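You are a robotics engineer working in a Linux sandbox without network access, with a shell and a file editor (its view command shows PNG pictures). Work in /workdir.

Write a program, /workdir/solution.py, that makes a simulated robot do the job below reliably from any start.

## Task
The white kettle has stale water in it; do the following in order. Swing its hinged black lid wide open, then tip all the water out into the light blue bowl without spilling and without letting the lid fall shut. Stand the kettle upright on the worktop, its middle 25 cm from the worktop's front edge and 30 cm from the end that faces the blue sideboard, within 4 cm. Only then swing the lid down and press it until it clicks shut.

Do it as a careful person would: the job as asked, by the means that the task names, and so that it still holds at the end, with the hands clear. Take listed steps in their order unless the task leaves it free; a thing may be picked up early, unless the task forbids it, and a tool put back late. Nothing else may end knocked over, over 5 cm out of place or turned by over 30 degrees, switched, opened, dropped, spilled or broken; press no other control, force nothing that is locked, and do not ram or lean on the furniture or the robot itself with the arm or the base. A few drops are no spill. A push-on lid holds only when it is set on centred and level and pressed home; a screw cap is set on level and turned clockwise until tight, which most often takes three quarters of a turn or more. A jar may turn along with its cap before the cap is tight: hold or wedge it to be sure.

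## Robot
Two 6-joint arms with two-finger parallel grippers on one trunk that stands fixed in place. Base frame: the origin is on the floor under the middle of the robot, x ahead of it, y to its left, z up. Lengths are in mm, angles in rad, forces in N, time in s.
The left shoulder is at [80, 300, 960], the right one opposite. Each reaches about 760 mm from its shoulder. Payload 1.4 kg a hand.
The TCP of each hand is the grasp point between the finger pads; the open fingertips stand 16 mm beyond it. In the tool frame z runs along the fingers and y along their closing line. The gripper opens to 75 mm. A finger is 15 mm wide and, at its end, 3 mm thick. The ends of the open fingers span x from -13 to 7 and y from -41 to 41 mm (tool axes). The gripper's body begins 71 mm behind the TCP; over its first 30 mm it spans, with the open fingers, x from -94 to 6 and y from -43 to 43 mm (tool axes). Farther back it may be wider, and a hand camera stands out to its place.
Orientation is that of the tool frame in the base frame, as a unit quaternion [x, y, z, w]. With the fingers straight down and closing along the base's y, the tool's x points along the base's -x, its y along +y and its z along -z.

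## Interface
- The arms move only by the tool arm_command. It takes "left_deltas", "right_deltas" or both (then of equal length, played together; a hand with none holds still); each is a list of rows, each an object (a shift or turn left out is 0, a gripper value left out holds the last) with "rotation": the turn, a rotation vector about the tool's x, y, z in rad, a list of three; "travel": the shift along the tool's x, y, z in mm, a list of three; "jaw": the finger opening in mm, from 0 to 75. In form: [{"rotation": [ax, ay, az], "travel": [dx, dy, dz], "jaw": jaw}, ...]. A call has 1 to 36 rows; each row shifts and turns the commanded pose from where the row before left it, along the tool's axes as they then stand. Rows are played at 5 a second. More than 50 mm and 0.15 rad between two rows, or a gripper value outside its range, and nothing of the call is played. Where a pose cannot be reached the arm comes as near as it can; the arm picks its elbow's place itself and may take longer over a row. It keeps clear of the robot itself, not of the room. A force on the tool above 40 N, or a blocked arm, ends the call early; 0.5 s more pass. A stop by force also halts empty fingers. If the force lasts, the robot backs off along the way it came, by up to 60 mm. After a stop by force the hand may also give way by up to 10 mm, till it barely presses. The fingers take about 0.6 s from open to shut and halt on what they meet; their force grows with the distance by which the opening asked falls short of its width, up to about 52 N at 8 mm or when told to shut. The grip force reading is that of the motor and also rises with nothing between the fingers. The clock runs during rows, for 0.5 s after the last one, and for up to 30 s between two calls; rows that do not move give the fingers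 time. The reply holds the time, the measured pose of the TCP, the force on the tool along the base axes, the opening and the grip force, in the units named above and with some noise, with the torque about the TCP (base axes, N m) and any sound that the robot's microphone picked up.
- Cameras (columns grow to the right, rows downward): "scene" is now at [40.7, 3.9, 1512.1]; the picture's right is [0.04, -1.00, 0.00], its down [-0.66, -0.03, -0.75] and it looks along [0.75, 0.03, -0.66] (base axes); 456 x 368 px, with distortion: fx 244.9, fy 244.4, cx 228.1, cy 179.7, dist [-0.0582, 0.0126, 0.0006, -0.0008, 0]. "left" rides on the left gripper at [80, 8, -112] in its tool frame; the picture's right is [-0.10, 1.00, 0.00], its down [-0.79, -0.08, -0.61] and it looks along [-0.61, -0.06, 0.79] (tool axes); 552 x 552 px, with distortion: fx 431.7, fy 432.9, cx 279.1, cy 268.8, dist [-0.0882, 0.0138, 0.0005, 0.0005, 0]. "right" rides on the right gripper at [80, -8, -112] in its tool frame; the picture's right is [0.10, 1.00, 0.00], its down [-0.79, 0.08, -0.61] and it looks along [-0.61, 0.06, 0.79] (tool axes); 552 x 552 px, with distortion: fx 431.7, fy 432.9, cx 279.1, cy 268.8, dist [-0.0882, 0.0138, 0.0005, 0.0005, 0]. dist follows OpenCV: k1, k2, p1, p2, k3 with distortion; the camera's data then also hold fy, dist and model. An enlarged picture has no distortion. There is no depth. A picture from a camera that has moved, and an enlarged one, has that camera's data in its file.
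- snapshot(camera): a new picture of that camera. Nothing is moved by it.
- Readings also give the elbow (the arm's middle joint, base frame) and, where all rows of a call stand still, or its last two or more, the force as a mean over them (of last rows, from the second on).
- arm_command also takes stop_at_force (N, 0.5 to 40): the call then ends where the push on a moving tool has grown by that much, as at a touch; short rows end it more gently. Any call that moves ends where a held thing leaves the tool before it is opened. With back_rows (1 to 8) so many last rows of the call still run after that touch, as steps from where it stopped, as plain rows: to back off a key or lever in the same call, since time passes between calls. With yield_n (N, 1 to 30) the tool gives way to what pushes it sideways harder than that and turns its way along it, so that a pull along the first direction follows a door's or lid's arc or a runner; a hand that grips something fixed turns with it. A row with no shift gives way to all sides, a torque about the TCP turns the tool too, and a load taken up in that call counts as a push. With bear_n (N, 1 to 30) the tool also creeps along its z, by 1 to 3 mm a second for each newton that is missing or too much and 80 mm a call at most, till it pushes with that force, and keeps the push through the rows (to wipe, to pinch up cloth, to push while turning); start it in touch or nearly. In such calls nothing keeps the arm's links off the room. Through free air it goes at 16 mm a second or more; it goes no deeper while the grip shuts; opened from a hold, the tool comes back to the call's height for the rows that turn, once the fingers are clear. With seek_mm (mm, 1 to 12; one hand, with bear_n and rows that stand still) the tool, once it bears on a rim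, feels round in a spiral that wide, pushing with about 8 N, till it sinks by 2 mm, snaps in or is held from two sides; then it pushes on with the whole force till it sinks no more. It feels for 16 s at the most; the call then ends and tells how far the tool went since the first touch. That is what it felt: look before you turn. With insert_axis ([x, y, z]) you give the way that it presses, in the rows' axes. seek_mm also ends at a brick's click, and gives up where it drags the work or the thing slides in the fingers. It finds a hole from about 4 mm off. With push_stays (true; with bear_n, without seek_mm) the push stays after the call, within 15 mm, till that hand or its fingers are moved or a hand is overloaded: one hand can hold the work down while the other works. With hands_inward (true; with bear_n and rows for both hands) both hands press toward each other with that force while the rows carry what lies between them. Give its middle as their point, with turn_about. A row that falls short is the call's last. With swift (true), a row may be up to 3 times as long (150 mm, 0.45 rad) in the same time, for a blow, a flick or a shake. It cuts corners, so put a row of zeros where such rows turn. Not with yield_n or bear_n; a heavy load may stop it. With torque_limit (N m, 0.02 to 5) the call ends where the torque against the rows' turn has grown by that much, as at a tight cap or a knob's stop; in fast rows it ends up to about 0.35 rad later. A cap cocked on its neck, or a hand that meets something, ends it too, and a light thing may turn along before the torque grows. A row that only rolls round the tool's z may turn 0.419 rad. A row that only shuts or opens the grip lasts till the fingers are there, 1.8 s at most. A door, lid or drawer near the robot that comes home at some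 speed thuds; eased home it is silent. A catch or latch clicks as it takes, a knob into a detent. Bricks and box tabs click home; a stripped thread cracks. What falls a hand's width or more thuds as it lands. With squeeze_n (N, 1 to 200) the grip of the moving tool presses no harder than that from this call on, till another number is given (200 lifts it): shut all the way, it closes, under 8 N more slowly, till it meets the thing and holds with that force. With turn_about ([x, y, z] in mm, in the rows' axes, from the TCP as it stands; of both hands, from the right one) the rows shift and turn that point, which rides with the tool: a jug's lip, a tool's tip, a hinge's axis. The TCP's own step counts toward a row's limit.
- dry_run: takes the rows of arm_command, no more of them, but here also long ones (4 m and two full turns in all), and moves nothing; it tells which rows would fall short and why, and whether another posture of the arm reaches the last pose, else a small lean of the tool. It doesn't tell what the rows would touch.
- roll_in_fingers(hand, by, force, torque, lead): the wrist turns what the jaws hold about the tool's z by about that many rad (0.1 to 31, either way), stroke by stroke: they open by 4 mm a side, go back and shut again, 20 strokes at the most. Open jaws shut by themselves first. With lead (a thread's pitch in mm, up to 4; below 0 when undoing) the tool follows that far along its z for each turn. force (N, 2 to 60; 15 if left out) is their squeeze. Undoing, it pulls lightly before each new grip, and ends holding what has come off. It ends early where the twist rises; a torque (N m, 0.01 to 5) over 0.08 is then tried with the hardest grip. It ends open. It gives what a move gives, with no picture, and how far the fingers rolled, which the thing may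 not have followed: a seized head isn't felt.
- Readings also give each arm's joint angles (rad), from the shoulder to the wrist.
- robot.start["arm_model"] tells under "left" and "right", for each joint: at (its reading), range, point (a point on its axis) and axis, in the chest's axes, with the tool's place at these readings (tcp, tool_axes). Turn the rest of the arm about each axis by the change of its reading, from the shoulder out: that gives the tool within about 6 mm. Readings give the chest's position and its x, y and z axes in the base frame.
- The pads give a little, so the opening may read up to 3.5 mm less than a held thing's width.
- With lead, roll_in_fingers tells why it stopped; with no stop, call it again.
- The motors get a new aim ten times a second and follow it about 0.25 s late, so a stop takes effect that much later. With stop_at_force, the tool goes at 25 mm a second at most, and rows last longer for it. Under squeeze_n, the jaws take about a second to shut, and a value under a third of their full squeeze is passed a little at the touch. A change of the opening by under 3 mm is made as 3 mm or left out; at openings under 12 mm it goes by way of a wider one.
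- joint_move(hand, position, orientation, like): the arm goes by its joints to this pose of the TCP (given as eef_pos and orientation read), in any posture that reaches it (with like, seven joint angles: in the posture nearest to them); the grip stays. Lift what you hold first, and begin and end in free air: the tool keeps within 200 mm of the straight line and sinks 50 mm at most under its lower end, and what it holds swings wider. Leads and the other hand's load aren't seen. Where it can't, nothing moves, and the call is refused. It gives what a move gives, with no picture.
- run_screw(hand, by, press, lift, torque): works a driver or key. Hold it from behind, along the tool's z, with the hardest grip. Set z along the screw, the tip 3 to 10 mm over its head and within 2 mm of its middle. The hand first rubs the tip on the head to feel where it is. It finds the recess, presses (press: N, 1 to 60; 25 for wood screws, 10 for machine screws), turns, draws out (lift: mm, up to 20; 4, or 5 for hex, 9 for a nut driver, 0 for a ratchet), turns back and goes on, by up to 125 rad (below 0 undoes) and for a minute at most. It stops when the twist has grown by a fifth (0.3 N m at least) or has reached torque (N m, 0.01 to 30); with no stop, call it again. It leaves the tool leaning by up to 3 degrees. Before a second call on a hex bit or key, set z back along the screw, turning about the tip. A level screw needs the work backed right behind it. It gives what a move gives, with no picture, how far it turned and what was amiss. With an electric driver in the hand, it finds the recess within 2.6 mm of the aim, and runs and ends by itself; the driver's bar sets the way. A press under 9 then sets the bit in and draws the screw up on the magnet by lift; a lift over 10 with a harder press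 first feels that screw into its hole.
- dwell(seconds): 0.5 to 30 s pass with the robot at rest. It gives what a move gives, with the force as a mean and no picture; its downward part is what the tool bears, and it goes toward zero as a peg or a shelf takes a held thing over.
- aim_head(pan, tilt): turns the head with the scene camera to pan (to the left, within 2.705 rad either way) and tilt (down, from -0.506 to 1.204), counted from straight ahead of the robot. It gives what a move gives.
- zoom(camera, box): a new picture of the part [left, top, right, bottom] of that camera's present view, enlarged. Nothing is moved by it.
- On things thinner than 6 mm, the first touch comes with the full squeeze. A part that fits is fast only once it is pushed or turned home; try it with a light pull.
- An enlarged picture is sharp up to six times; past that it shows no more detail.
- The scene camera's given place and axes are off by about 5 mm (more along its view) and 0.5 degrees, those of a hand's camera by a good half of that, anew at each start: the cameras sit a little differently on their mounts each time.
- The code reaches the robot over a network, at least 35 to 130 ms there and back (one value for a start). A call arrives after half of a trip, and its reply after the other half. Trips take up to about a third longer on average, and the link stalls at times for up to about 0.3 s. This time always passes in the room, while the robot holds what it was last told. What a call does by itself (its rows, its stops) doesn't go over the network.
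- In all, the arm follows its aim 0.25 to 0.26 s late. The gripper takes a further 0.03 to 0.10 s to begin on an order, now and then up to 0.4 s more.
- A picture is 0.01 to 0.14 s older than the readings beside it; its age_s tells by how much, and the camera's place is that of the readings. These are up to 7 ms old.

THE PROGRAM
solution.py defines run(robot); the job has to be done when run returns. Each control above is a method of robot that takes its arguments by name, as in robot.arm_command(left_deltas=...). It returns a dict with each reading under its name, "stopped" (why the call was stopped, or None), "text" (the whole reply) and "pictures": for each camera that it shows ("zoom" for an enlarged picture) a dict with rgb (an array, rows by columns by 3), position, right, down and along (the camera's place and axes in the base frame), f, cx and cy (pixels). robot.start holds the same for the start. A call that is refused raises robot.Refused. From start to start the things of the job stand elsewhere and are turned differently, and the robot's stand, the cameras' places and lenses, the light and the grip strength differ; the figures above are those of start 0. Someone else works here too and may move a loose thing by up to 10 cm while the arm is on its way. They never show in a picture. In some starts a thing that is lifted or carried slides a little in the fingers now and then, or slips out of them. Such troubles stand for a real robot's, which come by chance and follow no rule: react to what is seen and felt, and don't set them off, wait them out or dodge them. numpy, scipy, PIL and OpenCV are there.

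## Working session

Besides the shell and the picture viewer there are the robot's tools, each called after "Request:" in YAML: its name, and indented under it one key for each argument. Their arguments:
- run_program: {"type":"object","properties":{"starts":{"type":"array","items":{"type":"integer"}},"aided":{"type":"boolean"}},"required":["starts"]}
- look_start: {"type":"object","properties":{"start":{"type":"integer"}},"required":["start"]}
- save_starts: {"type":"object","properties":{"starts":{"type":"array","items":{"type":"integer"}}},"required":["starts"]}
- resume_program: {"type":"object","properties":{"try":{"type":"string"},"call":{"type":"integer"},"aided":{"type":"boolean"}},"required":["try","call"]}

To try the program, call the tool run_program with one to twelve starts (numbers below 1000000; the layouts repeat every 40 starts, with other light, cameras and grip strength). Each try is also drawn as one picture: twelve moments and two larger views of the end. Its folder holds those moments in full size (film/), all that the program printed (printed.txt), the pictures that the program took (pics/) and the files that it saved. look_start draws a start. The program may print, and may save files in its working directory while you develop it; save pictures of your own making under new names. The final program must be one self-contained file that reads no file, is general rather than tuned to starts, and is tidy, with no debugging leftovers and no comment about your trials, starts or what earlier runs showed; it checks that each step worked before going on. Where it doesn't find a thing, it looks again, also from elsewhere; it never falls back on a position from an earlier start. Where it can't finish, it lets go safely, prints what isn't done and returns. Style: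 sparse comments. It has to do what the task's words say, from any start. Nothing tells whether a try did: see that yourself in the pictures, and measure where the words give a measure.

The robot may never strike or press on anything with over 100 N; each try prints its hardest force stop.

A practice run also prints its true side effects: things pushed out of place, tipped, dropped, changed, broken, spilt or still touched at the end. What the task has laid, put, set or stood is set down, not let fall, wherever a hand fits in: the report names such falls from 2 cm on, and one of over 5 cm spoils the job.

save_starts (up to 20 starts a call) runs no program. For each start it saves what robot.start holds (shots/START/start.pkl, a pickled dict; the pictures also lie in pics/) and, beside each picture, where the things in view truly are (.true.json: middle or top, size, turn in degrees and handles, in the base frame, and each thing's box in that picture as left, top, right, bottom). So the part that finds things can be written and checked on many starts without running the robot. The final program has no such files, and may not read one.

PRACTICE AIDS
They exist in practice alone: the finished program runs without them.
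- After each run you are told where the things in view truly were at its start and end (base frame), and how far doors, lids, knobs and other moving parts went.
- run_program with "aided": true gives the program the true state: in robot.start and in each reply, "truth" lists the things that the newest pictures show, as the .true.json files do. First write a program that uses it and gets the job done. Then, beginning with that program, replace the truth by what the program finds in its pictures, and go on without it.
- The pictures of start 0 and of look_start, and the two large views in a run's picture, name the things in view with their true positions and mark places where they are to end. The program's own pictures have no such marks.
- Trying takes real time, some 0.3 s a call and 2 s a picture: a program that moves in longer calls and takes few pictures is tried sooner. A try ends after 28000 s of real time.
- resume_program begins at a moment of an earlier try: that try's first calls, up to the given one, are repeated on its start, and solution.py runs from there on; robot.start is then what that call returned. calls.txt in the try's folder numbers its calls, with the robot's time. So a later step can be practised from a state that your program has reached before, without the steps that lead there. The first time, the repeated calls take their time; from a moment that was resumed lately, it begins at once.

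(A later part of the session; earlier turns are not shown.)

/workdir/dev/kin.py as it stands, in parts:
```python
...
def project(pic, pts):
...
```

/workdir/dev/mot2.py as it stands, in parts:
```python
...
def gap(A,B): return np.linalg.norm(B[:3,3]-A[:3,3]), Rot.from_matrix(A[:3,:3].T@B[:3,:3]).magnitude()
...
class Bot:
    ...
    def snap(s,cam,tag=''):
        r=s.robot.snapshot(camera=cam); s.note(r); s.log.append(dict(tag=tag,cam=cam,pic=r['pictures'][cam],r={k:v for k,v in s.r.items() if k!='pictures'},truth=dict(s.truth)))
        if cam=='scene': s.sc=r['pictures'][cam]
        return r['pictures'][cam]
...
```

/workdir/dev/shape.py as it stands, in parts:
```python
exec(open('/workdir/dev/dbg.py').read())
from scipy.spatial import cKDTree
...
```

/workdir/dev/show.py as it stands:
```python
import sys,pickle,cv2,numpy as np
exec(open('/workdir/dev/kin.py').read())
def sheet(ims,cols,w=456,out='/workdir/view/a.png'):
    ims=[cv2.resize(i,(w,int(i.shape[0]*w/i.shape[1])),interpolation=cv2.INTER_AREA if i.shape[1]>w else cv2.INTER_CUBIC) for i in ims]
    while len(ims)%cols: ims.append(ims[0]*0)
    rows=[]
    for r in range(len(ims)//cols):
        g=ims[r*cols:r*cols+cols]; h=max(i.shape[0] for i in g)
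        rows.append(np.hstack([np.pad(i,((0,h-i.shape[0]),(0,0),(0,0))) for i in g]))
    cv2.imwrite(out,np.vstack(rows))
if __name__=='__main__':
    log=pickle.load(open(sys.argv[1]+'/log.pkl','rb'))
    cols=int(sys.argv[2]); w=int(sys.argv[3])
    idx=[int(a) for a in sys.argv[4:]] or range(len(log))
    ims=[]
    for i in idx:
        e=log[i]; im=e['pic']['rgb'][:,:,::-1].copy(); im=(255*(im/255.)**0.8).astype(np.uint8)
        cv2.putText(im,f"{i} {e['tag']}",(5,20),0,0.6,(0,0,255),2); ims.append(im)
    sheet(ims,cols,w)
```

View /workdir/view/a.png

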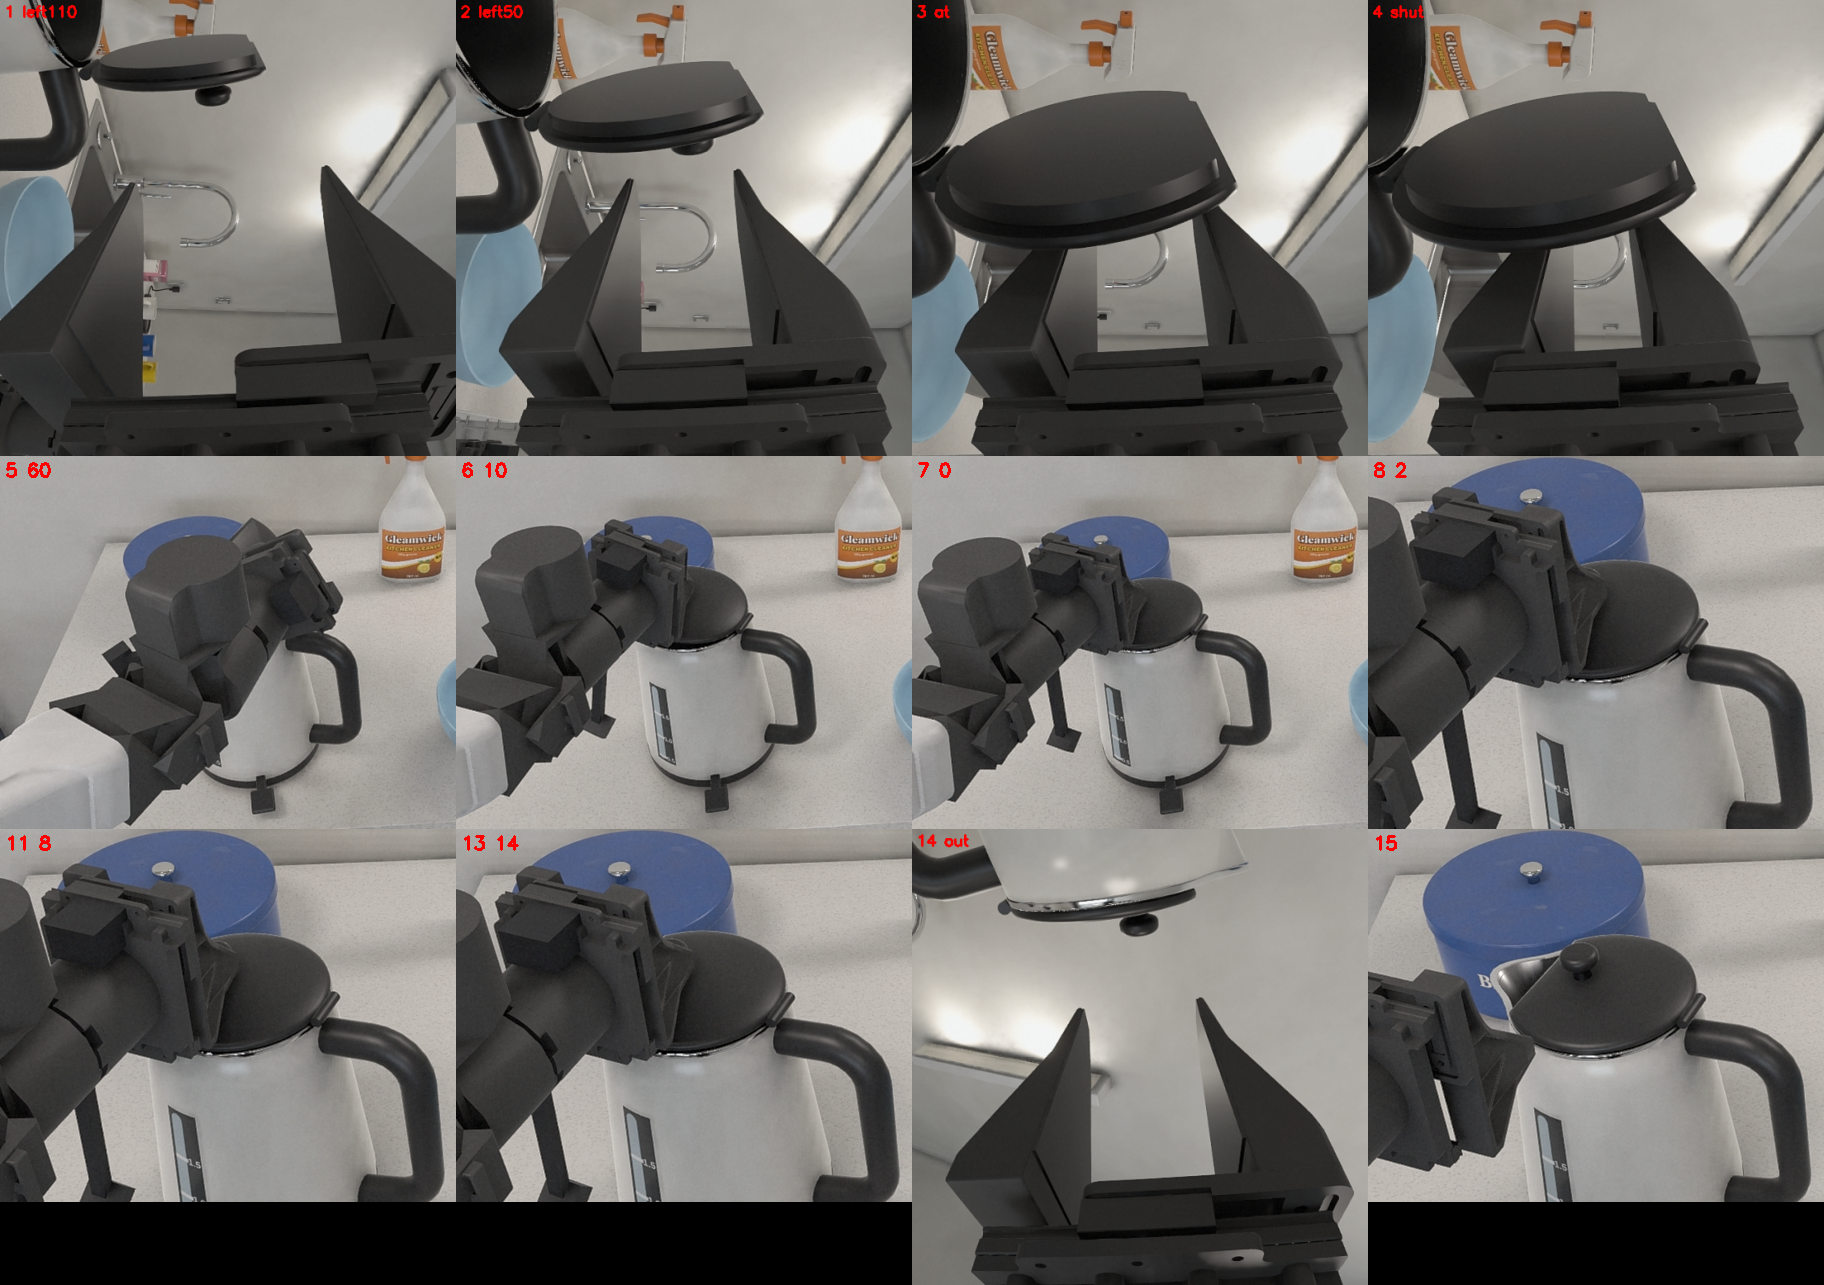

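```bash
cd /workdir
for r in 009 010 011 012; do echo == $r; cut -c1-230 runs/${r}_start21/printed.txt | head -32; done; python3 - <<'EOF'
exec(open('dev/dbg.py').read())
for r in ('013','015'):
  for m in pickle.load(open(f'runs/{r}_start21/moves.pkl','rb')):
    print(m['tag'],(m['M'][:3,3]-m['C'][:3,3]).round(0),np.round(gap(m['M'],m['C']),2),m['F'])
EOF
```

```text
== 009
up 49.3 C [ 522.  -18. 1059.] M-C [ -2.   -0.4 -22.9] dq [-0.001  0.022  0.027  0.    -0.014 -0.005] F [-2.3, -1.6, -5.5] [-0.29, -0.42, -0.01] 
up 50.5 C [ 522.  -18. 1084.] M-C [ -5.2  -2.  -42.3] dq [-0.003  0.033  0.039  0.042 -0.021  0.016] F [-2.1, -1.9, -7.5] [-0.03, -0.34, -0.1] 
up 51.7 C [ 522.  -18. 1109.] M-C [ -8.4  -4.6 -57.2] dq [-0.005  0.038  0.055  0.071 -0.024  0.016] F [-2.0, -3.5, -8.9] [-0.09, -0.21, -0.13] 
up 52.9 C [ 522.  -18. 1134.] M-C [-13.6  -9.4 -69.4] dq [-0.005  0.035  0.063  0.126 -0.031  0.002] F [-6.8, -5.9, -13.0] [-0.32, -0.04, -0.11] 
up 54.1 C [ 522.  -18. 1159.] M-C [-15.4 -11.8 -83.4] dq [-0.006  0.044  0.074  0.159 -0.035 -0.012] F [-7.0, -5.4, -14.2] [-0.43, 0.07, -0.06] 
up 55.3 C [ 522.  -18. 1184.] M-C [-18.5 -15.  -96.7] dq [-0.008  0.048  0.09   0.195 -0.042 -0.028] F [-7.7, -7.7, -16.0] [-0.67, 0.2, -0.07] 
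up 56.5 C [ 522.  -18. 1209.] M-C [-16.4 -14.1 -95.3] dq [-0.012  0.039  0.1    0.194 -0.047 -0.033] F [-8.0, -6.5, -18.1] [-0.69, 0.14, -0.05] 
still 58.1 C [ 522.  -18. 1209.] M-C [-16.3 -14.1 -95.1] dq [-0.012  0.039  0.1    0.194 -0.047 -0.033] F [-6.3, -4.8, -14.8] [-0.72, 0.17, -0.02] 
still 59.8 C [ 522.  -18. 1209.] M-C [-16.3 -14.1 -95. ] dq [-0.012  0.039  0.1    0.194 -0.047 -0.033] F [-5.0, -4.8, -14.2] [-0.67, 0.17, -0.04] 
still 61.4 C [ 522.  -18. 1209.] M-C [-16.2 -14.1 -95. ] dq [-0.012  0.039  0.098  0.194 -0.047 -0.033] F [-5.3, -5.0, -14.3] [-0.72, 0.19, -0.05] 
  TRUTH lid 81.5 kettle [525.0, 50.0, 1059.0] -111.0 17 {}
up 62.8 C [ 522.  -18. 1234.] M-C [-12.8 -11.7 -94. ] dq [-0.012  0.035  0.111  0.186 -0.047 -0.035] F [-9.6, -7.6, -20.6] [-0.67, 0.15, -0.02] 
up 64.0 C [ 522.  -18. 1259.] M-C [ -8.9  -9.1 -90.3] dq [-0.013  0.007  0.16   0.166 -0.049 -0.035] F [-7.2, -5.4, -15.4] [-0.69, 0.2, 0.02] 
still 70.6 C [ 522.  -18. 1259.] M-C [ -8.9  -9.  -86.7] dq [-0.013  0.007  0.147  0.168 -0.049 -0.035] F [-0.1, 1.6, -6.8] [-0.72, 0.26, -0.05] 
  TRUTH lid 81.5 kettle [533.0, 56.0, 1118.0] -111.0 17 {}
down 72.4 C [ 522.  -18. 1244.] M-C [ -18.2  -14.2 -139.9] dq [-0.01   0.117  0.075  0.32  -0.057 -0.054] F [-0.7, -1.3, -2.4] [-0.17, 0.22, 0.17] stopped in row 3 (right hand): the arm was blocked; the commanded pose is now the m
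down 73.6 C [ 522.  -18. 1229.] M-C [ -15.2  -11.3 -132. ] dq [-0.01   0.111  0.072  0.278 -0.057 -0.045] F [5.0, 5.5, 4.2] [0.04, 0.06, 0.21] 
down 74.8 C [ 522.  -18. 1214.] M-C [ -19.4  -14.6 -121.4] dq [-0.01   0.088  0.074  0.273 -0.057 -0.042] F [3.0, 3.6, 4.1] [0.14, 0.09, 0.21] 
== 010
lift 15 dt 3.6 moved [  4.1 -35.1 186.8] M-C [   4.   -5. -113.] dq [-0.019  0.033  0.112  0.236 -0.035 -0.039] Fz -21.6 
down15 3 dt 1.7 moved [ -18.4  -12.  -104.6] M-C [ -14.  -17. -203.] dq [-0.015  0.135  0.102  0.5   -0.045 -0.1  ] Fz -3.3 stopped in row 3 (right hand): the arm was blocked; the comm
  jm 54.4 [  10.    8. -109.] None
up15 3 dt 1.3 moved [-5.5 -4.9 15.9] M-C [   5.    3. -108.] dq [-0.002  0.045  0.096  0.234 -0.021 -0.068] Fz -23.3 
down10 10 dt 3.1 moved [ -15.2  -10.7 -111.9] M-C [ -10.   -8. -210.] dq [-0.     0.149  0.111  0.495 -0.035 -0.129] Fz -8.0 stopped in row 10 (right hand): the arm was blocked; the com
  jm 59.7 [  11.    9. -116.] None
up10 10 dt 2.6 moved [-6.7 -7.  14.5] M-C [   4.    2. -112.] dq [-0.     0.058  0.074  0.255 -0.015 -0.065] Fz -16.7 
down40 4 dt 1.9 moved [ -20.8  -16.3 -118.7] M-C [ -17.  -14. -190.] dq [ 0.002  0.135  0.078  0.485 -0.017 -0.115] Fz -8.6 stopped in row 4 (right hand): the arm was blocked; the comm
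  jm 65.2 [   9.    7. -108.] None
up40 4 dt 1.3 moved [-5.  -5.9 29.6] M-C [   4.    2. -118.] dq [-0.002  0.039  0.12   0.201 -0.014 -0.068] Fz -10.3 
side40 20 dt 5.1 moved [ -13.9  -48.5 -103.7] M-C [ -10.   -7. -222.] dq [ 0.006 -0.026  0.49   0.288 -0.009 -0.137] Fz -8.1 stopped in row 20 (right hand): the arm was blocked; the com
  jm 72.5 [  14.   13. -121.] None
side40 20 dt 4.6 moved [-10.2  31.1  10. ] M-C [   4.    4. -111.] dq [-0.003  0.047  0.101  0.24  -0.026 -0.068] Fz -21.0 
down40 20 dt 5.1 moved [ -14.9  -14.1 -111.8] M-C [ -11.  -10. -183.] dq [-0.003  0.134  0.071  0.451 -0.033 -0.113] Fz -6.8 stopped in row 20 (right hand): the arm was blocked; the com
  jm 83.2 [  13.   11. -118.] None
up40 20 dt 3.2 moved [-7.1 -6.6 31.8] M-C [   6.    4. -126.] dq [ 0.002  0.06   0.104  0.22  -0.014 -0.068] Fz -11.6 
down15 1 dt 0.9 moved [  0.5   1.1 -24. ] M-C [   6.    5. -135.] dq [ 0.004 -0.101  0.467  0.039 -0.012 -0.07 ] Fz 3.2 
up15 1 dt 1.0 moved [-16.8 -12.2 -84.7] M-C [ -11.   -7. -235.] dq [ 0.005  0.052  0.362  0.363 -0.024 -0.131] Fz -9.1 stopped in row 1 (right hand): the force on the tool passed 
  jm 89.3 [   9.    9. -109.] None
down15 2 dt 1.5 moved [ -22.3  -19.  -108.7] M-C [ -13.  -10. -202.] dq [ 0.004  0.162  0.065  0.512 -0.026 -0.124] Fz -8.3 stopped in row 2 (right hand): the arm was blocked; the comm
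  jm 91.7 [  12.   11. -120.] None
up15 2 dt 1.0 moved [-9.5 -8.7 31.6] M-C [   3.    3. -103.] dq [-0.     0.059  0.051  0.262 -0.017 -0.067] Fz -15.4 
roll 20 dt 5.1 moved [ -7.7  -5.5 -83.6] M-C [  -5.   -3. -187.] dq [-0.002  0.127  0.098  0.473 -0.037 -0.09 ] Fz -7.1 stopped in row 20 (right hand): the arm was blocked; the com
  jm 98.8 [   8.   10. -110.] None
roll 20 dt 5.1 moved [-23.2 -22.6 -97.2] M-C [ -16.  -13. -207.] dq [ 0.006  0.143  0.096  0.505 -0.02  -0.18 ] Fz -6.3 stopped in row 20 (right hand): the arm was blocked; the com
  jm 104.8 [  14.   10. -124.] None
fwd 20 dt 4.6 moved [ 9.3 -6.8  9.3] M-C [   4.    3. -114.] dq [ 0.003  0.068  0.056  0.267 -0.009 -0.064] Fz -22.3 
back 20 dt 4.8 moved [-15.1   2.1 -11. ] M-C [   8.    5. -125.] dq [-0.003  0.091  0.057  0.271 -0.021 -0.063] Fz 2.7 
  TRUTH lid -0.0 kettle [545.0, 41.0, 1158.0] -108.0 15 {}
== 011
(array([ 0.698, -0.03 ,  1.351,  0.227,  2.157,  0.09 ]), np.float64(0.77530647974908))
lift 15 0 dt 3.6 moved [-55.7 -61.5 148.6] M-C [   4.   -2. -121.] dq [-0.021  0.065  0.103  0.236 -0.047 -0.034] Fz -16.6 
down15 3 1 dt 1.9 moved [-24.2 -19.5 -75.5] M-C [ -20.  -21. -182.] dq [-0.019  0.102  0.117  0.465 -0.054 -0.081] Fz -5.0 stopped in row 4 (right hand): the arm was blocked; the comm
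  jm 54.5 [   4.    4. -105.] None
down40 20 1 dt 5.4 moved [-21.5 -19.6 -97.6] M-C [ -18.  -15. -163.] dq [-0.002  0.11   0.077  0.434 -0.026 -0.104] Fz -4.8 stopped in row 21 (right hand): the arm was blocked; the com
  jm 60.9 [  1.   1. -90.] None
up55 20 1 dt 4.8 moved [ 3.6  1.6 41.5] M-C [   4.    3. -104.] dq [-0.003  0.054  0.072  0.251 -0.024 -0.071] Fz -17.0 
side40 20 1 dt 5.3 moved [-15.2 -51.7 -89.3] M-C [ -11.   -9. -193.] dq [ 0.003  0.139  0.103  0.504 -0.016 -0.142] Fz -9.2 stopped in row 21 (right hand): the arm was blocked; the com
  jm 72.0 [   4.    6. -105.] None
roll 20 1 dt 4.8 moved [-3.5 -5.8 -1.3] M-C [   1.    1. -106.] dq [-0.004  0.063  0.068  0.256 -0.025 -0.048] Fz -11.2 
roll 20 1 dt 5.3 moved [-17.6 -15.1 -81.7] M-C [ -17.  -14. -188.] dq [ 0.002  0.131  0.106  0.476 -0.029 -0.137] Fz -9.2 stopped in row 21 (right hand): the arm was blocked; the com
  jm 83.0 [   5.    6. -112.] None
side40 20 1 dt 4.8 moved [-8.4 32.2  3.1] M-C [  -3.   -1. -109.] dq [ 0.002  0.051  0.083  0.26  -0.023 -0.068] Fz -14.5 
down15 3 2 dt 2.1 moved [-13.2 -13.5 -82.4] M-C [ -16.  -15. -177.] dq [ 0.002  0.116  0.103  0.455 -0.033 -0.117] Fz -6.3 stopped in row 5 (right hand): the arm was blocked; the comm
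  jm 90.8 [   1.    3. -111.] None
down40 20 2 dt 5.5 moved [-19.5 -18.9 -93.9] M-C [ -18.  -16. -165.] dq [ 0.     0.11   0.082  0.434 -0.024 -0.111] Fz -4.0 stopped in row 22 (right hand): the arm was blocked; the com
  jm 97.3 [ -0.   1. -90.] None
up55 20 2 dt 5.0 moved [ 5.5  1.9 41.8] M-C [   5.    3. -104.] dq [-0.002  0.054  0.078  0.242 -0.015 -0.071] Fz -17.0 
side40 20 2 dt 5.5 moved [-15.2 -52.  -82.1] M-C [ -10.   -9. -186.] dq [ 0.005  0.128  0.103  0.483 -0.009 -0.147] Fz -8.5 stopped in row 22 (right hand): the arm was blocked; the com
  jm 108.8 [   3.    6. -104.] None
roll 20 2 dt 5.0 moved [-2.2 -5.  -0.5] M-C [   1.    1. -105.] dq [-0.004  0.061  0.07   0.247 -0.026 -0.051] Fz -13.9 
roll 20 2 dt 5.5 moved [-19.6 -15.  -83.8] M-C [ -18.  -14. -189.] dq [ 0.007  0.128  0.112  0.476 -0.029 -0.151] Fz -10.5 stopped in row 22 (right hand): the arm was blocked; the com
  jm 120.2 [   6.    6. -111.] None
side40 20 2 dt 5.0 moved [-7.7 32.3  5. ] M-C [  -2.   -1. -106.] dq [-0.     0.053  0.074  0.26  -0.024 -0.066] Fz -15.5 
  TRUTH lid -0.0 kettle [467.0, 48.0, 1153.0] -100.0 11 {}
== 012
  jm [ -3.  -3. -94.] [-2.6, -2.6, -10.6] None
d60u25 mv [ -0.  -2. -41.] e [  -3.   -4. -100.] F [0.4, -1.0, -10.5] 
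d25u25 mv [-1.  0. -4.] e [  -4.   -4. -103.] F [-6.5, -5.6, -18.2] 
d15u15 mv [ 0. -0. -1.] e [  -4.   -4. -105.] F [-3.1, -2.9, -14.5] 
side,u mv [  0. -42.  -1.] e [  -4.   -6. -106.] F [-3.0, -2.4, -14.4] 
roll,u mv [-3. -2. -7.] e [  -7.   -8. -113.] F [-3.5, -1.6, -17.6] 
roll,u mv [2. 2. 5.] e [  -5.   -6. -108.] F [-3.4, -3.7, -14.6] 
d30u10 mv [ -1.  -2. -30.] e [  -6.   -7. -118.] F [-1.2, -1.1, -13.2] 
u40d5 mv [ 4.  3. 52.] e [  -2.   -4. -100.] F [-0.5, -1.1, -8.9] 
u40d20 mv [-18. -13. -68.] e [ -20.  -17. -188.] F [-2.4, -5.2, -5.5] BLOCKED
  jm [  1.   3. -94.] [-5.0, -3.7, -15.6] None
far mv [ -28. -174.  -88.] e [ -27.  -21. -182.] F [-1.6, -0.5, -9.1] BLOCKED
  jm [  -3.    9. -101.] [-4.2, -2.5, -13.3] None
far mv [  6. 150.  -1.] e [   3.    8. -102.] F [-5.4, -11.6, -18.5] 
  jm [   2.   -6. -103.] [8.0, 4.9, -1.3] None
  jm [  -3.   -5. -117.] [4.7, 5.2, -5.6] None
still mv [-11.  -9. -33.] e [ -14.  -14. -150.] F [0.8, 1.3, -2.2] BLOCKED
  jm [  1.   1. -95.] [3.2, 1.6, -6.2] None
u2 mv [-2. -2. -7.] e [  -1.   -1. -104.] F [-3.2, -3.7, -13.5] 
u10 mv [2. 1. 8.] e [   0.   -0. -106.] F [-4.7, -4.8, -16.6] 
lift [ -12.  -12. -115.] [116.1    0.38] [-3.6, -2.9, -13.2]
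lift2 [  -7.   -9. -120.] [120.15   0.42] [-6.7, -4.8, -16.0]
carry [  2. -14. -95.] [95.94  0.27] [-7.6, 4.1, -20.6]
tilt40 [   5.  -11. -120.] [121.     0.35] [-5.2, 0.1, -19.3]
tilt55 [  11.   -7. -133.] [133.78   0.4 ] [-3.8, 2.2, -18.1]
tilt65 [  19.   -6. -137.] [138.04   0.41] [-5.0, 0.2, -16.2]
tilt75 [  26.   -3. -136.] [138.15   0.4 ] [-2.5, 0.0, -15.2]
tilt85 [  29.    1. -127.] [130.13   0.37] [-1.8, -0.2, -13.8]
tilt95 [  30.    1. -108.] [111.81   0.31] [-0.5, -0.3, -11.5]
tilt105 [ 24.  -1. -84.] [86.9   0.22] [-3.1, -1.5, -12.5]
tilt112 [ 21.  -9. -73.] [76.85  0.21] [0.7, -0.3, -6.6]
jm [-2.  1. -4.] [4.18 0.01] [-1.7, 2.4, -2.3]
go [1. 2. 3.] [3.88 0.01] [-0.4, 1.3, 1.9]
go [-2.  1. -2.] [2.87 0.01] [-3.1, 1.7, 0.7]
in [-3.  1.  1.] [3.26 0.01] [-3.8, 2.1, -1.4]
shut [-2.  1.  0.] [2.19 0.  ] [-2.9, 0.5, 0.0]
close60 [ 0. -1. -3.] [2.98 0.01] [-3.4, 0.5, 0.2]
close10 [ 2. -5. -8.] [9.09 0.02] [5.0, -3.3, 2.5]
close0 [ 1. -5. -8.] [9.1  0.02] [3.8, -3.1, 1.1]
press2 [ 3. -5.  7.] [8.72 0.03] [2.4, -1.8, 1.4]
press4 [ 5. -6. 22.] [22.93  0.08] [4.2, -2.4, 2.4]
press6 [ 7. -7. 37.] [38.15  0.12] [4.6, -3.3, 4.7]
press8 [10. -8. 51.] [53.05  0.17] [3.8, -1.5, 4.8]
press11 [ 17. -10.  73.] [75.81  0.25] [4.5, -2.1, 7.2]
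press14 [0. 0. 0.] [0. 0.] [-0.1, 0.5, -0.3]
relax [-1. -3. -9.] [9.54 0.02] [-2.9, 0.8, -0.3]
release [-1. -3. -9.] [9.39 0.02] [-0.2, -1.8, -0.4]
out [ 2. -2. -1.] [3.09 0.01] [-0.5, -1.6, -0.8]
```

```bash
cd /workdir; cat > /tmp/r.py <<'EOF'
exec(open('/workdir/dev/dbg.py').read())
ims=[]
for s in (0,2,9,13,18,21,27,35):
    pic=pickle.load(open(f'shots/{s}/start.pkl','rb'))['pictures']['scene']
    xs,ys=np.meshgrid(np.arange(1100,330,-2.),np.arange(650,-750,-2.),indexing='ij')
    uv=project(pic,np.c_[xs.ravel(),ys.ravel(),np.full(xs.size,910)]).reshape(*xs.shape,2).astype(np.float32)
    im=cv2.remap(pic['rgb'][:,:,::-1].copy(),uv[...,0],uv[...,1],cv2.INTER_CUBIC); cv2.putText(im,str(s),(5,20),0,.7,(0,0,255),2); ims.append(im)
sheet(ims,2,700)
EOF
python3 /tmp/r.py
```

```text
(no output)
```

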